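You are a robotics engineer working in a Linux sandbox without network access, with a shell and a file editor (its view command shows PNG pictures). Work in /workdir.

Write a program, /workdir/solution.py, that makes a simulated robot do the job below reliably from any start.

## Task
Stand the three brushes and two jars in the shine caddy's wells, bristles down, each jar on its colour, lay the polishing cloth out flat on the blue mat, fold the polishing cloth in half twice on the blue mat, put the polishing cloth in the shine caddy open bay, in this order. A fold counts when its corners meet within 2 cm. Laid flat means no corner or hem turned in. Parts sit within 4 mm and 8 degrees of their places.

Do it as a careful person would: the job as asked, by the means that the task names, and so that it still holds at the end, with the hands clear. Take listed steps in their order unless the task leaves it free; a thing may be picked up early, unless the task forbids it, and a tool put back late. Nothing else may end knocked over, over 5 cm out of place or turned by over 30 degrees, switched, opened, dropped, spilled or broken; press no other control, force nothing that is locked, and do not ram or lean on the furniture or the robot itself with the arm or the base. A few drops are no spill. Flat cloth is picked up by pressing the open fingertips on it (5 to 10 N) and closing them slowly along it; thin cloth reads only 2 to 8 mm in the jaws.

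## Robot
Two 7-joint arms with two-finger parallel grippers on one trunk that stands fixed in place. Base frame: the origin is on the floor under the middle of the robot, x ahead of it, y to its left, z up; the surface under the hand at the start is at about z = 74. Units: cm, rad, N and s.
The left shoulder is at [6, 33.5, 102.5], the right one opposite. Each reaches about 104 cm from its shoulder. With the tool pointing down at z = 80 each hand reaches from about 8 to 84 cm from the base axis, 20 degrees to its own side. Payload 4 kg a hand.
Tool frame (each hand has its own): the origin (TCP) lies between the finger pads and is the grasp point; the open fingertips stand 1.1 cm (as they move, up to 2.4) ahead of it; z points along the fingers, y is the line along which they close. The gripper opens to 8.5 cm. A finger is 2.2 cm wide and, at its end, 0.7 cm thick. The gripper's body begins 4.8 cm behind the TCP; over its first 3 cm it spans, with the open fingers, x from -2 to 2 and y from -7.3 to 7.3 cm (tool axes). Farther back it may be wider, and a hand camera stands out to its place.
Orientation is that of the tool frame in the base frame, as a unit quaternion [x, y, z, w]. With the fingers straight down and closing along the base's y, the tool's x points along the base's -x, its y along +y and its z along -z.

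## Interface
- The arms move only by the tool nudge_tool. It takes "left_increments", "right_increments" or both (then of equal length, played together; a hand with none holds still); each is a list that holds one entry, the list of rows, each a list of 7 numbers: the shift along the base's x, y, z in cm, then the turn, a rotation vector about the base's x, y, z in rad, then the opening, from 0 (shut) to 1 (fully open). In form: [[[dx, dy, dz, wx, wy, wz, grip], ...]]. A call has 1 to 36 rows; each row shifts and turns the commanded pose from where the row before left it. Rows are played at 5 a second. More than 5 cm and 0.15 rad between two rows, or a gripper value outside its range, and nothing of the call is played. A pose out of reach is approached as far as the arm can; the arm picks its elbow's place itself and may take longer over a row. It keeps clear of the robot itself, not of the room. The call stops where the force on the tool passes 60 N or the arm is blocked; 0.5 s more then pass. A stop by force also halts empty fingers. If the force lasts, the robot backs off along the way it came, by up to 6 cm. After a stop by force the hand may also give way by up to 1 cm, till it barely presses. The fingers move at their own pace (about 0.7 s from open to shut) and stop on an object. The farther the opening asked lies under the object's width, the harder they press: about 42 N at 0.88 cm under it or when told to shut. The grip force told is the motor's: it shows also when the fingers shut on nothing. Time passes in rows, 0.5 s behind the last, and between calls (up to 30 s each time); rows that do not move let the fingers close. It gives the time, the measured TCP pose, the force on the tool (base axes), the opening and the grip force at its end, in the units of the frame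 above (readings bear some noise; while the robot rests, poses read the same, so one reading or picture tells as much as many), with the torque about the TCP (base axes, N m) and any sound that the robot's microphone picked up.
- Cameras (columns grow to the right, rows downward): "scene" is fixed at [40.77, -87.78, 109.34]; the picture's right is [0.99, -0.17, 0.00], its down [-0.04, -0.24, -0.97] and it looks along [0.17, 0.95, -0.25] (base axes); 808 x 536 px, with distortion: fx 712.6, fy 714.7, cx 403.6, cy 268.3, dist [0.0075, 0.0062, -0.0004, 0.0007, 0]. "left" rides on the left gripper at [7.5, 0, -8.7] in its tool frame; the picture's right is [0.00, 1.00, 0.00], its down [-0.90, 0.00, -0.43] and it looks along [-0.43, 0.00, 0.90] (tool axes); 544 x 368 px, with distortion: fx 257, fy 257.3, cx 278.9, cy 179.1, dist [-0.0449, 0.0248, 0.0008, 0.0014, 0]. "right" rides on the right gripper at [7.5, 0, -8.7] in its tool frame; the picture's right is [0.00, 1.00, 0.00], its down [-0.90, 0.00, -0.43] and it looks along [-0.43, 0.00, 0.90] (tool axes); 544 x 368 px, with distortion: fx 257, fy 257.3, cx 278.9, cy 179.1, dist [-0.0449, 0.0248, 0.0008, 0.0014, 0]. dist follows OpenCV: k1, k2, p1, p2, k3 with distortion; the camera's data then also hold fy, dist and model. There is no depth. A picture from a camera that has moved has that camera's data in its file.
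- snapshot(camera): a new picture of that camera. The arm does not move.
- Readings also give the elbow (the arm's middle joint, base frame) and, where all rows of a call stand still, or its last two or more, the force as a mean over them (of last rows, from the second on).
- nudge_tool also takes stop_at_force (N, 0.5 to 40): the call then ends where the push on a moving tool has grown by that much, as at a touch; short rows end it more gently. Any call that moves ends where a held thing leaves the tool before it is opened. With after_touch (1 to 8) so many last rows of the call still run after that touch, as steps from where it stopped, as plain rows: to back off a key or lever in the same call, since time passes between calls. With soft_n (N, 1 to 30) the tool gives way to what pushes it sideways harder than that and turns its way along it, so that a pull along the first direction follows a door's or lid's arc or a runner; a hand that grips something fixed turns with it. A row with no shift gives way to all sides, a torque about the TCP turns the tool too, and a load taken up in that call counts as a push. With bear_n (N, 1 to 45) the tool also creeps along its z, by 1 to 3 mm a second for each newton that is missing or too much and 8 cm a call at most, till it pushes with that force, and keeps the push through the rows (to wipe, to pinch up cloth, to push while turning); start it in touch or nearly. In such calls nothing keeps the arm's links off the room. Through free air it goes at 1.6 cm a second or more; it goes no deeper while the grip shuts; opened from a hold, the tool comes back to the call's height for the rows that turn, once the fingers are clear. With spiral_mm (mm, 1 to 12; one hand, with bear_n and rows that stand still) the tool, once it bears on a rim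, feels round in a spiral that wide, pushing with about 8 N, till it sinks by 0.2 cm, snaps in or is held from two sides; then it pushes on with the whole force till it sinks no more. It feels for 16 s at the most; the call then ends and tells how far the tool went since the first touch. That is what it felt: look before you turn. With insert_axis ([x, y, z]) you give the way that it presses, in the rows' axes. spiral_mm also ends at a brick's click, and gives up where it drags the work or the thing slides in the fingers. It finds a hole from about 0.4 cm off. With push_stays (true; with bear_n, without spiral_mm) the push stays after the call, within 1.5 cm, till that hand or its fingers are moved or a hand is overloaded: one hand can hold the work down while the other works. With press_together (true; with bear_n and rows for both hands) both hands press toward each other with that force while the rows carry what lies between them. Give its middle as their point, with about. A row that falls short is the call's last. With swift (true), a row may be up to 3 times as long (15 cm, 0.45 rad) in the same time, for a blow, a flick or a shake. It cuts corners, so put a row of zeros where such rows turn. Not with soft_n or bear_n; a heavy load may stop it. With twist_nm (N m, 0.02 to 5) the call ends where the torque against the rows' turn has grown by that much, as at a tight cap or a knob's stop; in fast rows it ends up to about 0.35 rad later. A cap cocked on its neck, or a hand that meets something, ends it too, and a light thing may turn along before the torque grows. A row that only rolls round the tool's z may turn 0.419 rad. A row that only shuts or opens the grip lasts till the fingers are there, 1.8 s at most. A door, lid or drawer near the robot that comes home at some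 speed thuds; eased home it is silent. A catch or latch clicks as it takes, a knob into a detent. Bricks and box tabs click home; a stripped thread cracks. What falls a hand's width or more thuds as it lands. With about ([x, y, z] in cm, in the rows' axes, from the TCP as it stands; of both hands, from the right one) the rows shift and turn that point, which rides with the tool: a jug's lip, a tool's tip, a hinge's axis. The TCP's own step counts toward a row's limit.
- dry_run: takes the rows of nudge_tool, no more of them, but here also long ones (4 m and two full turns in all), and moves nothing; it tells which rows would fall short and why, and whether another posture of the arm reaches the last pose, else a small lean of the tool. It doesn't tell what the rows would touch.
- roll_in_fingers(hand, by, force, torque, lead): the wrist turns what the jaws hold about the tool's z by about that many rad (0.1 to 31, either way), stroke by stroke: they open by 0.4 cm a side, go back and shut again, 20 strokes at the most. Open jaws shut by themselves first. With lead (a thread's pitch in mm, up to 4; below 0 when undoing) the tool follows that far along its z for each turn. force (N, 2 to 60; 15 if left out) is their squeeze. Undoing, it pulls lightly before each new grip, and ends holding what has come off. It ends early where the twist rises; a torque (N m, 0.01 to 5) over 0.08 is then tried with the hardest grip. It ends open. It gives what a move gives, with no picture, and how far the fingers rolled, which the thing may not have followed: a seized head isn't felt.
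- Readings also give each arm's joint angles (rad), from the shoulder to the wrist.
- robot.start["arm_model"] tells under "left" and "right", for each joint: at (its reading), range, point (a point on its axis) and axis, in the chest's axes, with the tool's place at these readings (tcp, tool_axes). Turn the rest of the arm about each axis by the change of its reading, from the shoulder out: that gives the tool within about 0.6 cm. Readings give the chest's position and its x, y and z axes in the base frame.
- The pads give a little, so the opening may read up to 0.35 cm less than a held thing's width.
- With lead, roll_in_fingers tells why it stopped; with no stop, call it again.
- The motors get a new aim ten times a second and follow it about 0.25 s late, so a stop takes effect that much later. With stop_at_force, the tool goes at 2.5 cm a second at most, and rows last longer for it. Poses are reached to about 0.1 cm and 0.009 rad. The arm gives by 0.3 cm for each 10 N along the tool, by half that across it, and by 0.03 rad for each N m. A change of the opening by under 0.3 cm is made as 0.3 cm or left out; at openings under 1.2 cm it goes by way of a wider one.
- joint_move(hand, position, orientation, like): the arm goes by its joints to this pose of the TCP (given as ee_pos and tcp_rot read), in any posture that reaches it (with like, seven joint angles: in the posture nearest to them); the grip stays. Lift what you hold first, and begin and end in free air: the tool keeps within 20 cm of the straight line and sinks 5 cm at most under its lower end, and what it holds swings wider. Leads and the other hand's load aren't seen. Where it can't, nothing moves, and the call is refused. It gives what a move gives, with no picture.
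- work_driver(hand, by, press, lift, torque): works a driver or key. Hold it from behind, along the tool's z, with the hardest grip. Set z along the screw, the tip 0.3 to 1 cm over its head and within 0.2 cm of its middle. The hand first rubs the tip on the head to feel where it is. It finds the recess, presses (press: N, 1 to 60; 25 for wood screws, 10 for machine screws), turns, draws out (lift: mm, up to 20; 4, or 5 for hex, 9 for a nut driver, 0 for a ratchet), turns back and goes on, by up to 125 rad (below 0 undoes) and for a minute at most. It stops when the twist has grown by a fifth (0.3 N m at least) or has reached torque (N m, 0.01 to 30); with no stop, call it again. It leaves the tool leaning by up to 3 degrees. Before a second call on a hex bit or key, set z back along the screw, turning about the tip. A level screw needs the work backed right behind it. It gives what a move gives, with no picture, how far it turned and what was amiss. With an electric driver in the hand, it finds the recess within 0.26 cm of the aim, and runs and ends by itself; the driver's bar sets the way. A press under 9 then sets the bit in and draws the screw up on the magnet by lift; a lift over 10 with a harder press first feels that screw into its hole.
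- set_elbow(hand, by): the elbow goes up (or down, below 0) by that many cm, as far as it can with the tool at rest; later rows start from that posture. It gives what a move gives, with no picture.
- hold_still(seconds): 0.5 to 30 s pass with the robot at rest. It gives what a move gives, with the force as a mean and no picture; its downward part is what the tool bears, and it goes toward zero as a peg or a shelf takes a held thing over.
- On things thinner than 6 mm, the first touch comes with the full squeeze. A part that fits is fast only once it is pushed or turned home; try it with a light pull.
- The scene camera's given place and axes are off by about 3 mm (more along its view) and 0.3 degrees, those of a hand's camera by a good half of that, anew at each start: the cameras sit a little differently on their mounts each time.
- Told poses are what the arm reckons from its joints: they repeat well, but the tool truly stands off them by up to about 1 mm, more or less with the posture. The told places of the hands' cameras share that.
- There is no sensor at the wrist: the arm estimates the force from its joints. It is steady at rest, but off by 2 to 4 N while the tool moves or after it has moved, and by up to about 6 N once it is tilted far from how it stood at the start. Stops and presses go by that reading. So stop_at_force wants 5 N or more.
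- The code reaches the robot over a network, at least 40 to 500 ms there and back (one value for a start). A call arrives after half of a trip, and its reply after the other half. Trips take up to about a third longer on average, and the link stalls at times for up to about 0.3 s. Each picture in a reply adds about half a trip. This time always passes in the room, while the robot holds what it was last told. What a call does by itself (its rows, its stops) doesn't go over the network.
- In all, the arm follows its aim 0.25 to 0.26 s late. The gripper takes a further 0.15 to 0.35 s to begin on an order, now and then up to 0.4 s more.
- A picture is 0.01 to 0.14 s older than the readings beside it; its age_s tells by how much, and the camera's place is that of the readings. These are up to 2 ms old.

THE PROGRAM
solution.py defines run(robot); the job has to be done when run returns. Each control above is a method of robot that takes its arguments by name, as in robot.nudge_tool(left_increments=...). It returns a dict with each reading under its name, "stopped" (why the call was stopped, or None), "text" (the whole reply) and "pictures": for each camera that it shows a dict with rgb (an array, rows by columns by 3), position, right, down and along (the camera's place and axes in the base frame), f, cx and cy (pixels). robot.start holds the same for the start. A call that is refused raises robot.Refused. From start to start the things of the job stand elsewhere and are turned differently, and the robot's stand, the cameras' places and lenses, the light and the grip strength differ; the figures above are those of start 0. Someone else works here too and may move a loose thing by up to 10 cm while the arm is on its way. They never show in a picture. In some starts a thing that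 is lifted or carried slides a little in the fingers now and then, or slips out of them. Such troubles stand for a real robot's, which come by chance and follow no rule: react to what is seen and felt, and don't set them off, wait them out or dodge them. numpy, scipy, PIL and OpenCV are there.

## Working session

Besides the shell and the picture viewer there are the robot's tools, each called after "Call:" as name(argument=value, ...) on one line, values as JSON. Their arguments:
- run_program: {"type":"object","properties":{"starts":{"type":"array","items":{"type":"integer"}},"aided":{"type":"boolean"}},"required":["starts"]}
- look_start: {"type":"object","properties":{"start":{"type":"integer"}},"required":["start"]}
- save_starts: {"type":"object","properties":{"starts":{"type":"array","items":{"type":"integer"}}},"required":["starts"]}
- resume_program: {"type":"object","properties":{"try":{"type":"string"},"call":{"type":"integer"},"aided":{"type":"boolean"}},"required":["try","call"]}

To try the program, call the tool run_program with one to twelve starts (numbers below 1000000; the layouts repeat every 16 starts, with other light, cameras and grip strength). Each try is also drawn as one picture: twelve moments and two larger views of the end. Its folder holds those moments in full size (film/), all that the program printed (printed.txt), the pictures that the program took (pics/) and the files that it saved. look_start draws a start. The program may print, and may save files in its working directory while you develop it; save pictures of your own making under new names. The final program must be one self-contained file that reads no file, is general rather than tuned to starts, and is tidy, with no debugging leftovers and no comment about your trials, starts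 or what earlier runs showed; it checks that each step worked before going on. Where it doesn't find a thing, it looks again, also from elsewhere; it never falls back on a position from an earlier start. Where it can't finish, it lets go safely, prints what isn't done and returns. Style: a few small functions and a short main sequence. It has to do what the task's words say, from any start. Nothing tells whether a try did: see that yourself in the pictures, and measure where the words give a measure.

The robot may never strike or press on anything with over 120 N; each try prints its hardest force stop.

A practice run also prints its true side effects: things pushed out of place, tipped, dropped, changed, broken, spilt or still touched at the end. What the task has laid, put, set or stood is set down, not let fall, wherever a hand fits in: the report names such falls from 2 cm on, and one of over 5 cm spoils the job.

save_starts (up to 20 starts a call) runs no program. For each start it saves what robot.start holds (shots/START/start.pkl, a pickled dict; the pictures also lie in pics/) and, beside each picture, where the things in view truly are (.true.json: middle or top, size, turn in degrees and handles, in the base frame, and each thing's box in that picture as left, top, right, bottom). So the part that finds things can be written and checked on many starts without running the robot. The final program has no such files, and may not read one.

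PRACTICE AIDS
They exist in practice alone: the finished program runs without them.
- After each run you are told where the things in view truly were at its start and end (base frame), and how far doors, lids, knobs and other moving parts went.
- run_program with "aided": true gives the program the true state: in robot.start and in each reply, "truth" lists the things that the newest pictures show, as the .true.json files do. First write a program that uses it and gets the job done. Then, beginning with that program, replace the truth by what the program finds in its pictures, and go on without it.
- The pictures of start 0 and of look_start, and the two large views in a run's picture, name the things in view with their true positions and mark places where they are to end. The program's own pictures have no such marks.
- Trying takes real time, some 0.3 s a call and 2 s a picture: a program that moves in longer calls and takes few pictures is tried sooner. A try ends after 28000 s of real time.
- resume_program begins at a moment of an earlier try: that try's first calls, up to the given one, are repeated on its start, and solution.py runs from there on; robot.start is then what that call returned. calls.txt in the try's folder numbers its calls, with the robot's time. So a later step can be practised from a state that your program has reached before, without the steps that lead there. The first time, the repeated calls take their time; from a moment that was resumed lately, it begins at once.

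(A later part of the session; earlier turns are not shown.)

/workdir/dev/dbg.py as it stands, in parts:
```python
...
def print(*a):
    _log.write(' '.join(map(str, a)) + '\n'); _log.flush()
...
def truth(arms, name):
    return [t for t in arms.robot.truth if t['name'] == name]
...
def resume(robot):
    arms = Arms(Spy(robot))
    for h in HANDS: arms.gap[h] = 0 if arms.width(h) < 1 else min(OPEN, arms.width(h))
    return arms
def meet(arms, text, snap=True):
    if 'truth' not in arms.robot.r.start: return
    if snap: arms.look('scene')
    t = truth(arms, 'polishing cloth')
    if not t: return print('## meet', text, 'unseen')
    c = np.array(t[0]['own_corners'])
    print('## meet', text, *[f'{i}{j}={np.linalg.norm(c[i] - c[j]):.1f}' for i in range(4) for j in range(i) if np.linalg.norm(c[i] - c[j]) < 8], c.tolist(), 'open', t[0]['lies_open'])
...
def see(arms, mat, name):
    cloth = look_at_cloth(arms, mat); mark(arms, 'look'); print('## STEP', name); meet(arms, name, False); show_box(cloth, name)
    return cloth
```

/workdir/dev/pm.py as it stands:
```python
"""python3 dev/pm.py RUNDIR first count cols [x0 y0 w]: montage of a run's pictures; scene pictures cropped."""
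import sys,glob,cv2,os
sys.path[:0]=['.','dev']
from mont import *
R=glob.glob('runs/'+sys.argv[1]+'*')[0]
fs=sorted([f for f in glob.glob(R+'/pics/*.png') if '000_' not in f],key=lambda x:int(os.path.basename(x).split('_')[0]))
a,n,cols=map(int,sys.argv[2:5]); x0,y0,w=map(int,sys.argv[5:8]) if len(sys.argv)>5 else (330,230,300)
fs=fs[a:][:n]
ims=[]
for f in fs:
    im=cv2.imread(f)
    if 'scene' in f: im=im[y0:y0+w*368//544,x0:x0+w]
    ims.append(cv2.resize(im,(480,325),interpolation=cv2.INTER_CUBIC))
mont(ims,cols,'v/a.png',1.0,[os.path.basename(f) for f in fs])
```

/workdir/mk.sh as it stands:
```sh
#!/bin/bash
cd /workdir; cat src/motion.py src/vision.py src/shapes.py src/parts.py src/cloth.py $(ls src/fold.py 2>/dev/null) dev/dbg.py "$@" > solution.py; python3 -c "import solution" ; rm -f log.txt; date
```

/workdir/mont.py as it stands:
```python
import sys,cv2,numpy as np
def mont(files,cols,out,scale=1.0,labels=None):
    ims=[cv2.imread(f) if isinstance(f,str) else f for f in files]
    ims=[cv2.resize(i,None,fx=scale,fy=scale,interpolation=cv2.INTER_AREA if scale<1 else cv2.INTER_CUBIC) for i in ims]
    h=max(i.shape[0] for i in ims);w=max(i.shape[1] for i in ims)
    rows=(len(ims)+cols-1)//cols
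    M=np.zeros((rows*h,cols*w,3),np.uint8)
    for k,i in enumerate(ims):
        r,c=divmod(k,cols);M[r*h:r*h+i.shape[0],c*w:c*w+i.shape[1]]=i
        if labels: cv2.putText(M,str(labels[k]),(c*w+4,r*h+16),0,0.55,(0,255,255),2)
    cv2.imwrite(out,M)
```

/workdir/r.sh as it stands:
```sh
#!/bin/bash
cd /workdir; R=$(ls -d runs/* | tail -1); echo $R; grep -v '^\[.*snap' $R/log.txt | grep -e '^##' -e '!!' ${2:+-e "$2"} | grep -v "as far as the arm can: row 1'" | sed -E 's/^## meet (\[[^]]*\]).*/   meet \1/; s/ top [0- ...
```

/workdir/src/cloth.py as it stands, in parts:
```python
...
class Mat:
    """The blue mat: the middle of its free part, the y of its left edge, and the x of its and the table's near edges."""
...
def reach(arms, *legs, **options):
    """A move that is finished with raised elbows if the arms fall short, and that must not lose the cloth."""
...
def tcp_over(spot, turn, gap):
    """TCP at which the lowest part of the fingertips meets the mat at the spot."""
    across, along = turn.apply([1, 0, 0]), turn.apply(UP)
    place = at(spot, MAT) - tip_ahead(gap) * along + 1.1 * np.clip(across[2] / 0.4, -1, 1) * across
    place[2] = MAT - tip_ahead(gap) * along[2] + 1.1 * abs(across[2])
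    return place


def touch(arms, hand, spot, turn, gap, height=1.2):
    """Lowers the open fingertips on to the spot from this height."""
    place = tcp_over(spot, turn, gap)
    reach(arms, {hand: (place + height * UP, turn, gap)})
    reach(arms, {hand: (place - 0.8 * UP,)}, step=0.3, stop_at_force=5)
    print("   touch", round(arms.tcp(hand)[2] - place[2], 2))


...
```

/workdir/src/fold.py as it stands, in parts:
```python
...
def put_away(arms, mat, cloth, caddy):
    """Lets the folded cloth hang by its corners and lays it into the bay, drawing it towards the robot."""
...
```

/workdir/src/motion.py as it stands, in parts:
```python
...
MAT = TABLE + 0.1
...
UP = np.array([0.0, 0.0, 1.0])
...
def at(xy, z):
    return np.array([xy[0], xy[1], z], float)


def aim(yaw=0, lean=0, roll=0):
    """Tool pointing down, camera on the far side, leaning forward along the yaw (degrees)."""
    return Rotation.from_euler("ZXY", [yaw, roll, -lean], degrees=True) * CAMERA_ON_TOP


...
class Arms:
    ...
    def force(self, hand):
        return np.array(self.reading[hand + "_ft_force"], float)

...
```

View /workdir/v/a.png

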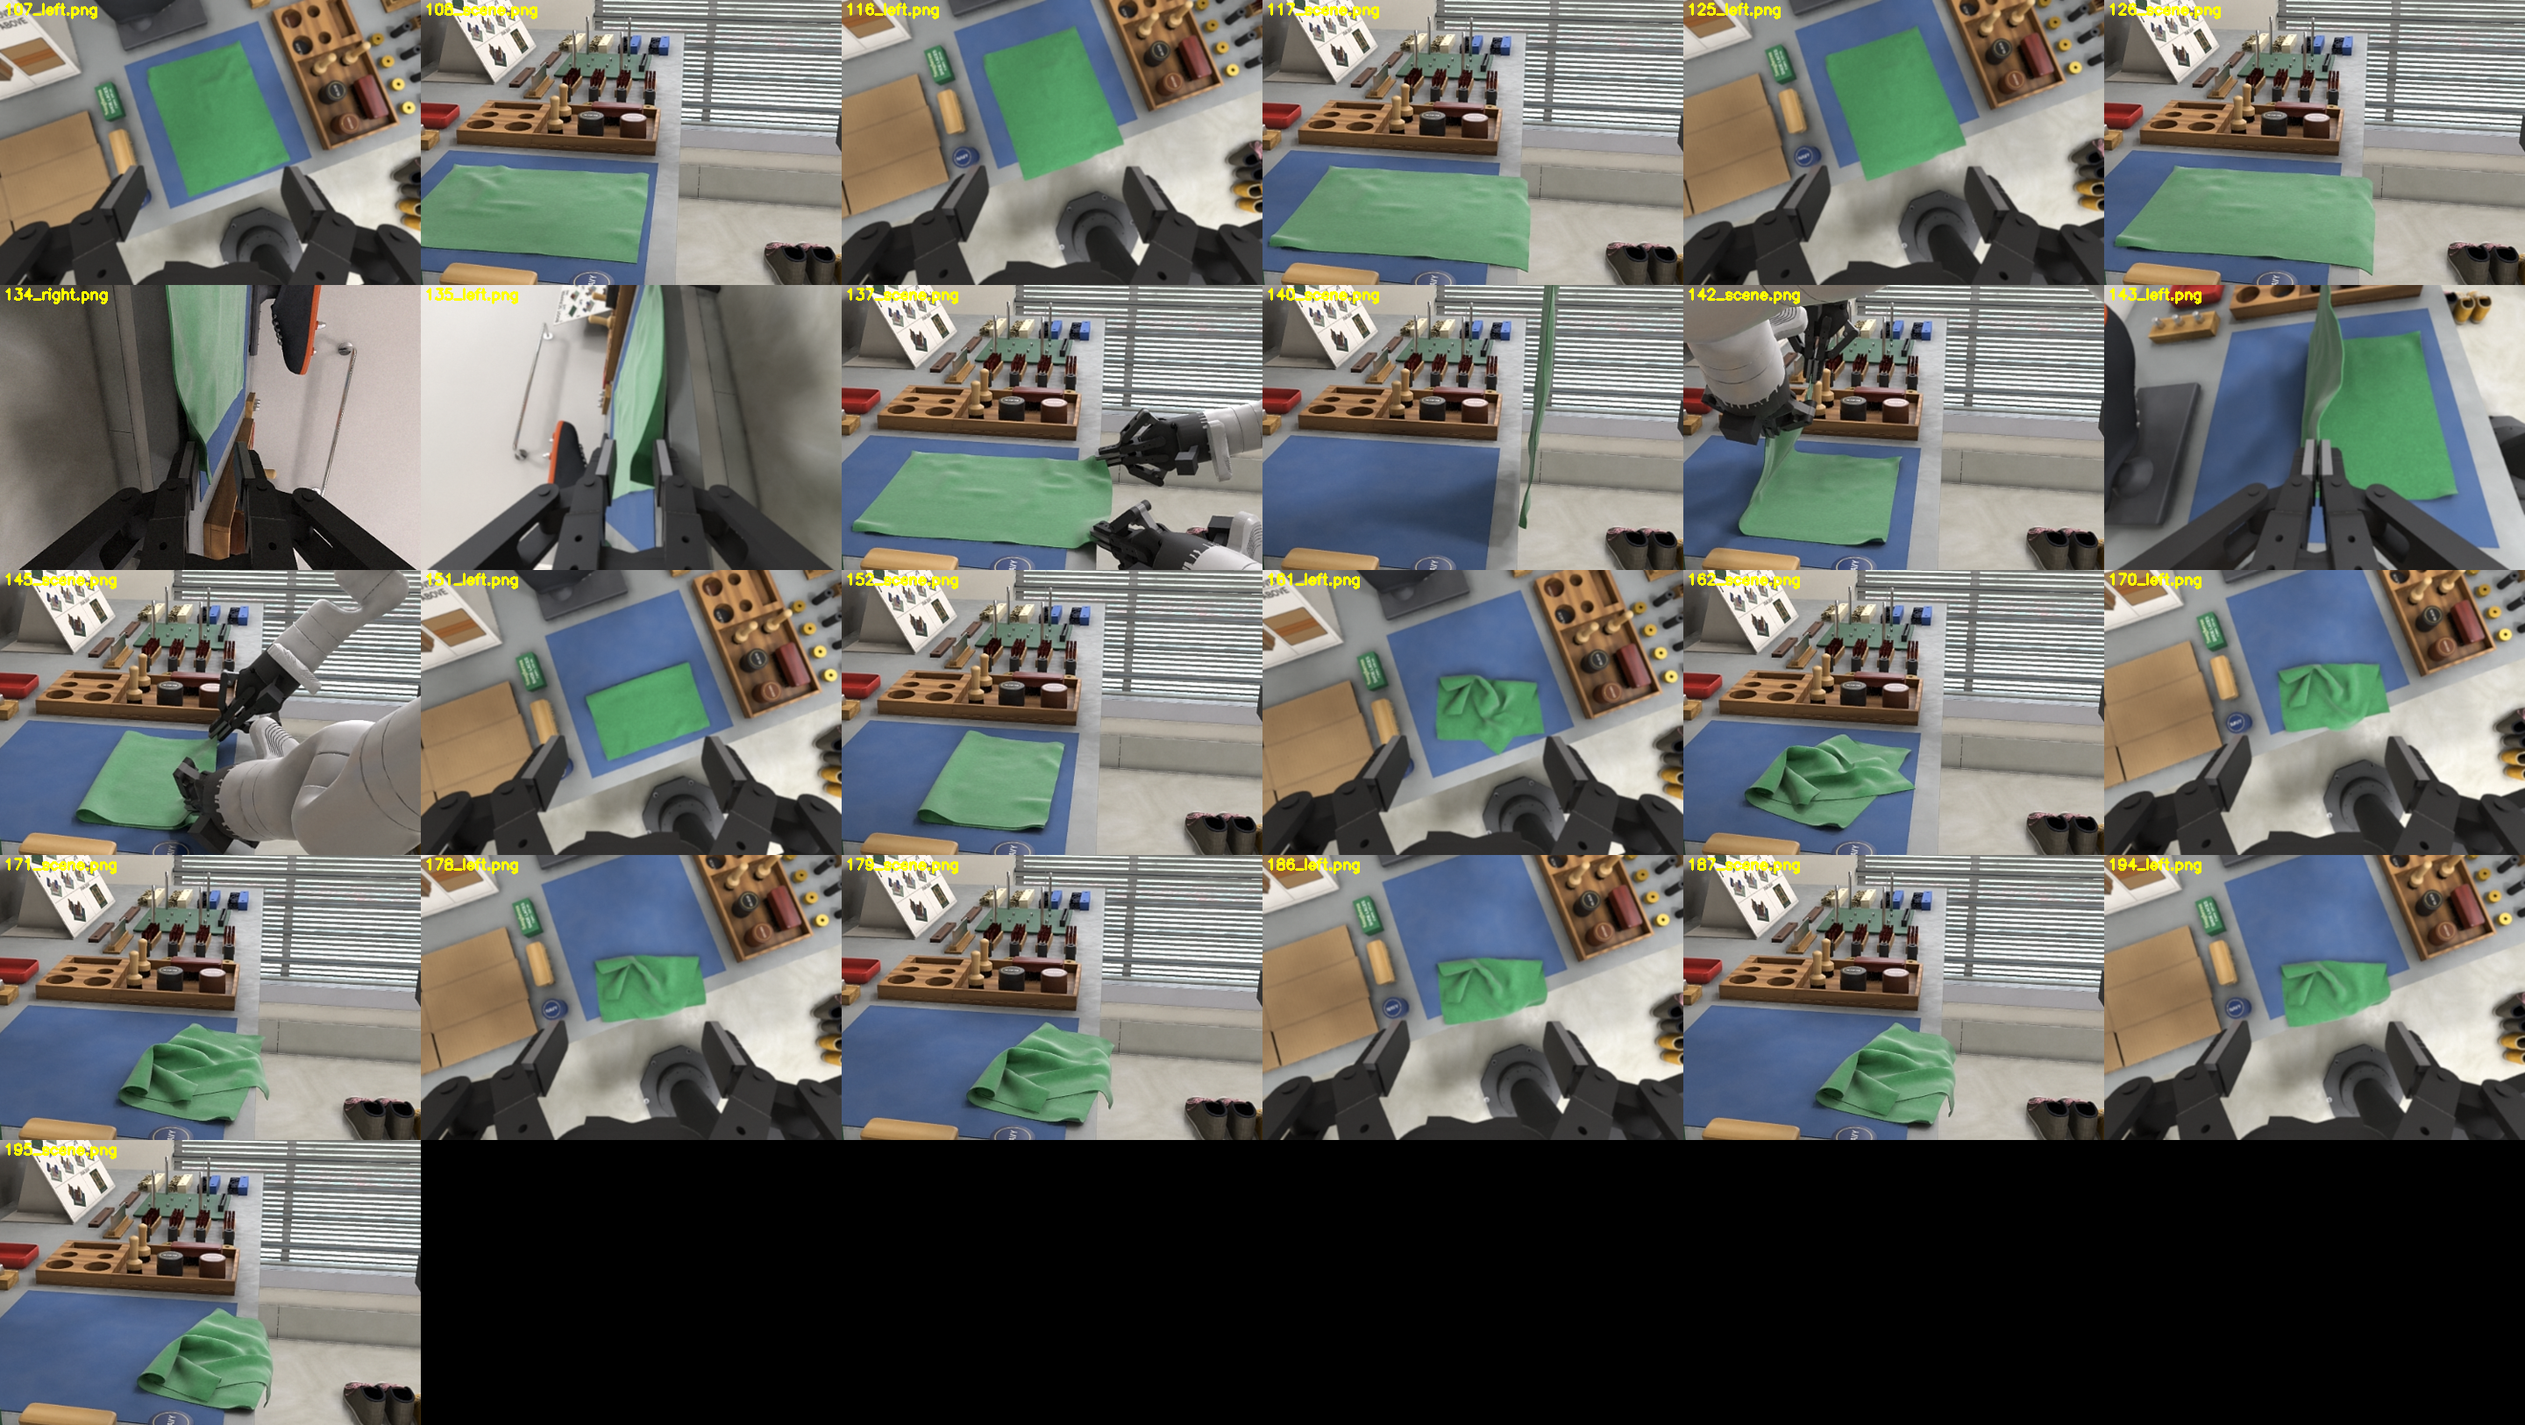

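```bash
cd /workdir; grep -H '## meet f1' runs/*/log.txt | sed -E 's/runs\///; s/\/log.txt:## meet f1//' | cut -c1-150 | tail -50; grep -A32 'def fold_length' dev/fold_v1.py | head -60; ls dev/*.py | tr '\n' ' '
```

```text
058_start8 21=1.9 30=1.5 [[86.1, 6.6, 75.3], [54.1, 7.2, 74.4], [53.7, 9.0, 74.7], [86.2, 7.8, 74.4]] open 0.51
059_start8 21=2.1 30=1.1 [[85.6, 7.8, 74.8], [54.0, 7.0, 74.4], [53.9, 9.1, 74.8], [86.5, 8.1, 74.3]] open 0.51
060_start8 21=2.0 30=1.0 [[85.7, 7.6, 74.9], [54.0, 6.9, 74.4], [53.8, 8.9, 74.8], [86.4, 8.1, 74.3]] open 0.51
061_start0 21=0.7 30=1.2 [[53.6, 12.1, 75.4], [85.8, 12.0, 74.4], [86.5, 11.8, 74.5], [53.7, 12.0, 74.2]] open 0.51
061_start11 21=0.3 30=0.2 [[86.1, 8.3, 74.2], [53.3, 8.8, 74.5], [53.5, 9.0, 74.5], [86.0, 8.4, 74.4]] open 0.5
061_start12 21=1.3 30=2.3 [[54.1, 14.3, 75.0], [86.2, 12.4, 74.2], [86.2, 11.8, 75.3], [53.9, 12.0, 75.0]] open 0.5
061_start13 21=1.0 30=0.8 [[86.2, 12.8, 74.2], [54.0, 13.8, 74.8], [53.2, 13.6, 74.2], [85.6, 13.1, 74.7]] open 0.51
061_start2 21=0.4 30=1.4 [[85.9, 7.6, 76.6], [53.8, 8.1, 75.5], [53.7, 8.1, 75.1], [86.0, 6.5, 75.7]] open 0.5
061_start3 21=2.2 30=2.3 [[54.0, 17.9, 74.8], [86.1, 17.1, 75.3], [86.6, 19.2, 74.7], [53.9, 20.2, 74.6]] open 0.55
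061_start4 21=1.4 30=1.8 [[52.6, 17.5, 74.9], [84.7, 18.0, 74.4], [86.1, 18.2, 74.2], [54.1, 18.2, 74.2]] open 0.5
061_start5 21=2.7 30=1.8 [[53.1, 8.7, 74.2], [84.6, 6.8, 74.2], [85.9, 8.4, 75.9], [53.6, 7.9, 75.7]] open 0.51
061_start6 21=0.7 30=1.2 [[53.5, 8.8, 74.2], [85.8, 8.1, 75.0], [86.2, 8.5, 75.4], [54.6, 8.5, 74.5]] open 0.51
061_start7 21=2.1 30=2.7 [[53.0, 7.3, 75.1], [85.3, 8.4, 75.8], [86.4, 7.5, 74.3], [54.0, 9.7, 74.3]] open 0.52
061_start8 21=1.3 30=2.6 [[86.7, 6.7, 74.4], [54.1, 8.3, 74.4], [52.8, 8.2, 74.6], [84.7, 8.2, 75.2]] open 0.52
062_start11 21=3.7 30=1.1 [[86.5, -2.9, 74.5], [53.8, -5.7, 74.3], [53.7, -2.0, 74.6], [85.5, -2.5, 74.7]] open 0.45
062_start11p 21=4.6 30=1.8 [[86.5, -2.9, 74.5], [53.8, -5.7, 74.3], [53.6, -1.1, 74.8], [85.5, -1.5, 74.9]] open 0.45
063_start10 21=1.7 30=1.2 [[86.0, 8.2, 75.9], [54.6, 7.7, 74.4], [53.3, 8.8, 74.2], [85.7, 7.0, 75.8]] open 0.5
063_start12 21=0.4 30=2.1 [[53.4, 13.2, 74.4], [86.0, 13.6, 74.5], [86.2, 13.3, 74.4], [55.1, 12.0, 74.2]] open 0.51
063_start13 21=1.0 30=0.7 [[86.1, 12.8, 74.8], [53.9, 13.5, 74.7], [53.1, 13.3, 74.2], [85.9, 12.5, 74.2]] open 0.49
063_start14 21=0.8 30=1.3 [[53.1, 8.4, 74.4], [85.8, 8.4, 74.2], [86.0, 8.6, 75.0], [53.7, 8.5, 75.5]] open 0.5
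063_start2 21=1.2 30=2.3 [[85.6, 7.7, 74.7], [53.3, 8.2, 74.5], [52.5, 7.3, 74.4], [84.0, 6.0, 74.6]] open 0.49
063_start4 21=2.3 30=0.8 [[53.7, 18.3, 75.3], [84.7, 17.5, 76.4], [86.3, 18.1, 74.9], [53.5, 18.4, 74.5]] open 0.49
063_start5 21=0.6 30=0.7 [[86.3, 8.5, 75.4], [53.7, 8.5, 74.7], [53.4, 8.3, 74.2], [86.2, 8.3, 74.7]] open 0.51
063_start6 21=0.2 30=0.5 [[53.5, 8.8, 74.2], [86.2, 8.3, 74.2], [86.3, 8.4, 74.4], [53.8, 8.9, 74.6]] open 0.51
063_start8 21=2.0 30=0.4 [[86.0, 8.2, 75.2], [54.7, 7.4, 75.1], [53.3, 8.5, 74.2], [86.0, 7.8, 75.2]] open 0.51
064_start11 21=0.1 30=0.2 [[86.1, 8.0, 74.2], [53.3, 8.9, 74.5], [53.4, 9.0, 74.5], [86.0, 8.2, 74.2]] open 0.51
065_start11 21=0.2 30=0.6 [[86.5, 7.8, 74.2], [53.6, 8.9, 74.4], [53.4, 8.9, 74.5], [86.1, 8.3, 74.2]] open 0.51
066_start19 21=1.2 30=2.7 [[85.1, 17.9, 76.7], [53.8, 18.5, 75.3], [53.5, 17.4, 75.5], [84.6, 16.9, 74.2]] open 0.5
066_start22 21=1.8 30=1.0 [[53.7, 8.6, 75.6], [85.4, 8.0, 76.6], [86.2, 8.1, 75.0], [53.7, 8.4, 74.6]] open 0.5
066_start24 21=0.6 30=0.9 [[53.5, 8.5, 75.4], [86.1, 8.6, 74.4], [86.5, 8.2, 74.2], [54.2, 8.4, 74.9]] open 0.51
067_start11 21=0.5 30=0.4 [[77.1, 7.0, 74.2], [47.4, 8.1, 70.1], [47.1, 8.3, 70.5], [76.9, 6.8, 74.5]] open 0.46
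068_start11 21=0.5 30=0.4 [[78.7, 7.4, 74.2], [46.9, 8.4, 72.1], [46.8, 8.6, 72.5], [78.6, 7.2, 74.5]] open 0.49
069_start11 21=0.2 30=0.5 [[79.8, 7.4, 74.2], [47.1, 8.3, 74.1], [47.3, 8.4, 74.2], [79.4, 7.3, 74.5]] open 0.5
070_start11 21=0.2 30=0.4 [[79.3, 7.4, 74.2], [46.7, 8.4, 73.5], [46.8, 8.5, 73.6], [79.1, 7.2, 74.5]] open 0.51
074_start11 21=1.3 30=2.7 [[85.2, 11.4, 74.5], [52.5, 12.5, 74.3], [51.3, 12.1, 74.2], [83.8, 13.7, 74.3]] open 0.5
dev/an1.py dev/an2.py dev/base.py dev/cad.py dev/cloth_v1.py dev/cloth_v2.py dev/cloth_v3.py dev/cloth_v4.py dev/cloth_v5.py dev/cloth_v6.py dev/cloth_v7.py dev/cloth_v8.py dev/cloth_v9.py dev/cn.py dev/data.py dev/dbg.py dev/e1.py dev/e10.py dev/e11.py dev/e12.py dev/e13.py dev/e14.py dev/e15.py dev/e16.py dev/e17.py dev/e18.py dev/e19.py dev/e2.py dev/e20.py dev/e21.py dev/e22.py dev/e23.py dev/e24.py dev/e25.py dev/e26.py dev/e27.py dev/e28.py dev/e29.py dev/e3.py dev/e30.py dev/e31.py dev/e32.py dev/e33.py dev/e34.py dev/e35.py dev/e4.py dev/e5.py dev/e6.py dev/e7.py dev/e8.py dev/e9.py dev/feat.py dev/fold_v1.py dev/fold_v2.py dev/fold_v3.py dev/fold_v4.py dev/fold_v5.py dev/fold_v6.py dev/lib.py dev/lk.py dev/lk2.py dev/load.py dev/m.py dev/p0.py dev/p1.py dev/p2.py dev/p3.py dev/plans.py dev/pm.py dev/sel.py dev/t1.py dev/t2.py dev/t_corner.py dev/t_edge.py dev/t_flat.py dev/t_hem.py dev/t_v.py dev/u1.py dev/u2.py dev/u3.py dev/u4.py dev/u5.py 
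```

```bash
cd /workdir; grep -n -B3 -A3 'STEP folded' runs/075_start11/log.txt | cut -c1-150; grep -n -B3 'STEP f2' runs/071_start11/log.txt | cut -c1-100; cat > dev/e36.py <<'EOF'
def drag(arms, hand, start, shift, press, gap=8.0, lean=5, step=0.6):
    turn = aim(0, lean)
    reach(arms, {hand: (tcp_over(start, turn, gap) + 5 * UP, turn, gap)})
    touch(arms, hand, start, turn, gap, 2.5)
    reach(arms, {hand: (arms.place[hand] - press * UP,)}, {hand: (arms.place[hand] + at(shift, -press),)}, step=step, rest=1)
    print('## force', press, shift, arms.force(hand))
    reach(arms, {hand: (arms.place[hand] + at([0, 0], 6),)})
    meet(arms, 'dragged')
def run(robot):
    arms = resume(robot)
    meet(arms, 'start')
    for press, shift, where, step in ((0.0, -2.5, 3.8, 0.6), (0.0, 2.5, 13, 0.6), (0.5, -2.5, 3.8, 0.6), (0.5, 2.5, 13, 0.6), (-0.1, -2.5, 3.8, 0.6), (0.1, 2.5, 13, 0.2), (0.1, -2.5, 3.8, 0.2)):
        c = np.array(truth(arms, 'polishing cloth')[0]['own_corners'])
        y = c[:, 1].mean() if np.ptp(c[:, 1]) > 10 else c[:, 1].mean() - 6
        drag(arms, 'left', np.array([c[:, 0].max() + where, y]), [shift * (1 if c[0, 0] > 50 or shift > 0 else 0.3), 0], press, step=step)
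EOF
./mk.sh dev/e36.py
```

```text
63-[44] snap left
64-[45] snap scene
65-## look {} [[54.8, -8.9, 74.2], [54.4, -9.5, 74.3], [55.1, 15.9, 75.2], [55.4, 16.0, 75.0]] open 0.51 top 76.0 edges [ 0.7 25.4  0.4 24.9]
66:## STEP folded
67-## meet folded 10=0.7 32=0.4 [[54.8, -8.9, 74.2], [54.4, -9.5, 74.3], [55.1, 15.9, 75.2], [55.4, 16.0, 75.0]] open 0.51
68-## box folded [63.1  3.2] [16.3 25.6 16.4 26. ] [0.3 0.4 0.1 0.3] [16.6 26.4] 421
69-[46] t=226.1/112 l p=[63.29, 3.2, 80.35] a=[0, 0, 0] f=[2.4, -0.2, -0.3] gap=8.0 e=[39, 18, 124] q=[0.4, 1.0, -0.1, 1.0, 0.1, 1.1, -0.5]
22-[17] snap left
23-[18] snap scene
24-## look {} [[48.7, 8.9, 74.8], [49.0, 9.3, 74.8], [49.4, 9.5, 74.9], [48.8, 8.9, 74.5]] open 0.26
25:## STEP f2
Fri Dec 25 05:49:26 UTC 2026
```

Call:
resume_program(try="075_start11", call=126, aided=true)

```text
start 11: the program ran to its end; ended at 283 s after 43 calls; force stops 0; side effects: none; picture: runs/076_start11/film.png
truly, at the start (base frame, cm): black cream jar middle [65.2, -23.6, 76.9], turned 0.0 degrees; brown cream jar middle [57.4, -23.6, 76.9], turned 0.0 degrees; dauber brush middle [71.8, -23.3, 78.7], turned -90.0 degrees; dauber brush middle [71.8, -31.3, 78.7], turned -90.0 degrees; shine brush middle [61.2, -31.3, 76.8], turned 0.0 degrees; polishing cloth middle [78.1, -6.7, 76.0], its own corners [[73.6, 1.4, 74.2], [69.3, -7.6, 74.5], [84.9, -9.7, 74.2], [84.1, 0.9, 74.3]], 24% lying open; blue mat top [70.8, 3.0, 74.1], turned -90.0 degrees; shine caddy open bay top [64.3, -27.3, 74.8], turned 0.0 degrees; navy cream jar middle [57.3, 26.3, 76.1], turned -90.0 degrees; thumb nut middle [55.8, -41.2, 74.7], turned -90.0 degrees; suede brush middle [68.3, 26.3, 76.0], turned -2.0 degrees; spacer middle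 [55.8, -46.8, 75.7], turned -90.0 degrees; thumb nut middle [62.0, -41.2, 74.7], turned -90.0 degrees; spacer middle [62.0, -46.8, 75.7], turned -90.0 degrees; sole brush middle [56.3, -56.5, 76.0], turned -88.0 degrees; thumb nut middle [68.2, -41.2, 74.7], turned -90.0 degrees
truly, at the end (base frame, cm): black cream jar middle [65.2, -23.6, 76.9], turned 0.0 degrees; brown cream jar middle [57.4, -23.6, 76.9], turned 0.0 degrees; dauber brush middle [71.8, -23.3, 78.7], turned -90.0 degrees; dauber brush middle [71.8, -31.3, 78.7], turned -90.0 degrees; shine brush middle [61.2, -31.3, 76.8], turned 0.0 degrees; polishing cloth middle [63.7, 3.5, 74.5], its own corners [[58.6, -8.3, 74.2], [52.9, -9.1, 74.3], [54.3, 16.6, 74.2], [60.4, 16.4, 75.3]], 57% lying open; blue mat top [70.8, 3.0, 74.1], turned -90.0 degrees; shine caddy open bay top [64.3, -27.3, 74.8], turned 0.0 degrees; navy cream jar middle [57.3, 26.3, 76.1], turned -90.0 degrees; suede brush middle [68.3, 26.3, 76.0], turned -2.0 degrees; lace box middle [81.0, 26.3, 75.3], turned 2.0 degrees; thumb nut middle [55.8, -41.2, 74.7], turned -90.0 degrees; thumb nut middle [62.0, -41.2, 74.7], turned -90.0 degrees; spacer middle [55.8, -46.8, 75.7], turned -90.0 degrees; shine caddy middle [71.0, -27.3, 75.4], turned 0.0 degrees; shiny stud middle [95.4, 4.8, 90.8], turned -90.0 degrees
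truly, parts that move: brown carton right bottom flap turns from 90 (shut) to 0 (open) degrees: -0 at the start, -0 to -0 on the way, -0 at the end; brown carton back bottom flap turns from 90 (shut) to 0 (open) degrees: 0 at the start, 0 to 0 on the way, 0 at the end; brown carton right wall turns from 90 (shut) to 0 (open) degrees: 2 at the start, 2 to 2 on the way, 2 at the end; brown carton back wall turns from 90 (shut) to 0 (open) degrees: 178 at the start, 178 to 178 on the way, 178 at the end
```

```bash
cd /workdir; ./r.sh 60 touch | grep -v -e look -e STEP
```

```text
runs/076_start11
## meet start 10=0.7 32=0.4 [[54.8, -8.9, 74.2], [54.4, -9.5, 74.3], [55.1, 15.9, 75.2], [55.4, 16.0, 75.0]] open 0.51
   touch 0.27
## force 0.0 [-2.5, 0] [3.4 1.2 2.3]
## meet dragged 10=2.4 32=2.8 [[54.8, -8.9, 74.2], [52.5, -9.7, 74.3], [52.7, 16.1, 74.2], [55.4, 16.1, 74.8]] open 0.55
   touch 0.27
## force 0.0 [2.5, 0] [ 0.7  0.1 -0.3]
## meet dragged 10=2.1 32=2.4 [[54.9, -8.6, 74.2], [52.8, -9.0, 74.2], [54.2, 16.4, 74.2], [56.5, 16.4, 74.8]] open 0.54
   touch 0.24
## force 0.5 [-2.5, 0] [4.4 1.4 6.1]
## meet dragged 10=4.0 32=4.3 [[54.6, -8.6, 74.2], [50.6, -9.0, 74.1], [52.0, 16.7, 74.2], [56.3, 16.5, 74.8]] open 0.56
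   touch 0.28
## force 0.5 [2.5, 0] [-2.1  0.   6.4]
## meet dragged 10=4.0 32=4.5 [[56.5, -8.4, 74.2], [52.5, -8.7, 74.2], [54.3, 16.7, 74.2], [58.8, 16.5, 74.7]] open 0.56
   touch 0.24
## force -0.1 [-2.5, 0] [ 1.7 -1.5 -1.7]
## meet dragged 10=4.6 32=6.0 [[56.5, -8.4, 74.2], [52.0, -9.2, 74.2], [52.8, 16.5, 74.2], [58.8, 16.5, 74.8]] open 0.58
   touch 0.21
## force 0.1 [2.5, 0] [ 0.5 -0.4  1.5]
## meet dragged 10=4.7 32=5.6 [[58.6, -8.3, 74.2], [54.0, -9.0, 74.2], [55.1, 16.5, 74.2], [60.7, 16.4, 74.8]] open 0.59
   touch 0.25
## force 0.1 [-2.5, 0] [ 2.5 -1.4  3.3]
## meet dragged 10=5.8 32=6.2 [[58.6, -8.3, 74.2], [52.9, -9.1, 74.3], [54.3, 16.6, 74.2], [60.4, 16.4, 75.3]] open 0.57
```

```bash
cd /workdir; cat > dev/e37.py <<'EOF'
def run(robot):
    arms = resume(robot)
    mat = Mat([71, 3.2], 20.8, 52.8, 49.1)
    arms.camera_shift = {'left': 0.08, 'right': 0.02}
    cloth = see(arms, mat, 'start')
    for y in (5, 4):
        put_away(arms, mat, cloth, np.array([68, y, MAT - 0.8, 0]))
        cloth = see(arms, mat, 'moved')
EOF
./mk.sh dev/e37.py
```

```text
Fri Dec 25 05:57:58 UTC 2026
```

Call:
resume_program(try="072_start11", call=142, aided=true)

```text
start 11: the program crashed; ended at 319 s after 43 calls; force stops 0; side effects: none; picture: runs/077_start11/film.png
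truly, at the start (base frame, cm): black cream jar middle [65.2, -23.6, 76.9], turned 0.0 degrees; brown cream jar middle [57.4, -23.6, 76.9], turned 0.0 degrees; dauber brush middle [71.8, -23.3, 78.7], turned -90.0 degrees; dauber brush middle [71.8, -31.3, 78.7], turned -90.0 degrees; shine brush middle [61.2, -31.3, 76.8], turned 0.0 degrees; polishing cloth middle [78.1, -6.7, 76.0], its own corners [[73.6, 1.4, 74.2], [69.3, -7.6, 74.5], [84.9, -9.7, 74.2], [84.1, 0.9, 74.3]], 24% lying open; blue mat top [70.8, 3.0, 74.1], turned -90.0 degrees; shine caddy open bay top [64.3, -27.3, 74.8], turned 0.0 degrees; navy cream jar middle [57.3, 26.3, 76.1], turned -90.0 degrees; thumb nut middle [55.8, -41.2, 74.7], turned -90.0 degrees; suede brush middle [68.3, 26.3, 76.0], turned -2.0 degrees; spacer middle [55.8, -46.8, 75.7], turned -90.0 degrees; thumb nut middle [62.0, -41.2, 74.7], turned -90.0 degrees; spacer middle [62.0, -46.8, 75.7], turned -90.0 degrees; sole brush middle [56.3, -56.5, 76.0], turned -88.0 degrees; thumb nut middle [68.2, -41.2, 74.7], turned -90.0 degrees
truly, at the end (base frame, cm): black cream jar middle [65.2, -23.6, 76.9], turned 0.0 degrees; brown cream jar middle [57.4, -23.6, 76.9], turned 0.0 degrees; dauber brush middle [71.8, -23.3, 78.7], turned -90.0 degrees; dauber brush middle [71.8, -31.3, 78.7], turned -90.0 degrees; shine brush middle [61.2, -31.3, 76.8], turned 0.0 degrees; polishing cloth middle [55.5, 2.8, 74.5], its own corners [[65.0, 7.8, 74.2], [60.8, 9.5, 75.0], [63.8, 7.4, 75.4], [64.1, 8.2, 74.4]], 28% lying open; blue mat top [70.8, 3.0, 74.1], turned -90.0 degrees; navy cream jar middle [57.3, 26.3, 76.1], turned -90.0 degrees; suede brush middle [68.3, 26.3, 76.0], turned -2.0 degrees; shine caddy middle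 [71.0, -27.3, 75.4], turned 0.0 degrees; lace box middle [81.0, 26.3, 75.3], turned 2.0 degrees; thumb nut middle [55.8, -41.2, 74.7], turned -90.0 degrees; spacer middle [55.8, -46.8, 75.7], turned -90.0 degrees; thumb nut middle [68.2, -41.2, 74.7], turned -90.0 degrees
truly, parts that move: brown carton right bottom flap turns from 90 (shut) to 0 (open) degrees: -0 at the start, -0 to -0 on the way, -0 at the end; brown carton back bottom flap turns from 90 (shut) to 0 (open) degrees: 0 at the start, 0 to 0 on the way, 0 at the end; brown carton right wall turns from 90 (shut) to 0 (open) degrees: 2 at the start, 2 to 2 on the way, 2 at the end
Traceback (most recent call last):
  File "solution.py", line 1356, in run
    put_away(arms, mat, cloth, np.array([68, y, MAT - 0.8, 0]))
    ~~~~~~~~^^^^^^^^^^^^^^^^^^^^^^^^^^^^^^^^^^^^^^^^^^^^^^^^^^^
  File "solution.py", line 1284, in put_away
    width, y = take_end(arms, mat, cloth, 0.3)
               ~~~~~~~~^^^^^^^^^^^^^^^^^^^^^^^
  File "solution.py", line 1236, in take_end
    reach(arms, pose(-4, 2.5), pose(0, 18, 35, apart=5), step=2)
    ~~~~~^^^^^^^^^^^^^^^^^^^^^^^^^^^^^^^^^^^^^^^^^^^^^^^^^^^^^^^
  File "solution.py", line 775, in reach
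    raise Failed("the hands cannot get there")
<run_path>.Failed: the hands cannot get there
```

```bash
cd /workdir; ./r.sh 60 touch | grep -v -e look -e STEP; python3 dev/pm.py 077 -24 24 6 250 200 450
```

```text
runs/077_start11
## meet start 10=1.5 20=1.4 21=0.3 30=0.2 31=1.4 32=1.3 [[72.5, 8.5, 74.2], [72.8, 8.9, 75.6], [73.0, 8.9, 75.4], [72.4, 8.4, 74.4]] open 0.26
## box start [65.2  2.6] [16.3 13.  16.1 13.1] [0.2 0.4 0.1 0.8] [13.3 16.4] 211
## overhang [-7.86 -8.07]
   touch 0.45
## meet slid 10=3.6 20=1.4 21=3.3 30=0.4 31=3.3 32=1.1 [[66.5, 7.7, 74.2], [63.2, 8.7, 75.2], [66.0, 6.9, 75.3], [66.2, 7.6, 74.5]] open 0.28
## overhang [0.08 0.54]
   touch 0.47
## meet slid 10=4.5 20=1.8 21=3.6 30=1.0 31=3.5 32=1.3 [[65.7, 7.7, 74.2], [61.5, 9.1, 75.1], [64.5, 7.2, 75.4], [64.8, 8.0, 74.4]] open 0.28
## overhang [0.9  1.57]
   touch 0.38
## meet slid 10=4.5 20=1.8 21=3.5 30=1.1 31=3.4 32=1.3 [[65.0, 7.9, 74.2], [60.8, 9.2, 75.1], [63.8, 7.4, 75.4], [64.0, 8.2, 74.4]] open 0.28
## overhang [1.7  2.21]
## w 0.36 0.28
## meet gripped 10=4.6 20=1.7 21=3.7 30=1.0 31=3.6 32=1.3 [[65.0, 7.8, 74.2], [60.8, 9.5, 75.0], [63.8, 7.4, 75.4], [64.1, 8.2, 74.4]] open 0.27
   !! [right hand out of reach: row 6 (row 6: joint 4, 6 at its end (1 is at the shoulder); s]
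   !! [right hand out of reach: row 1 (row 1: joint 4, 6 at its end (1 is at the shoulder); s]
```

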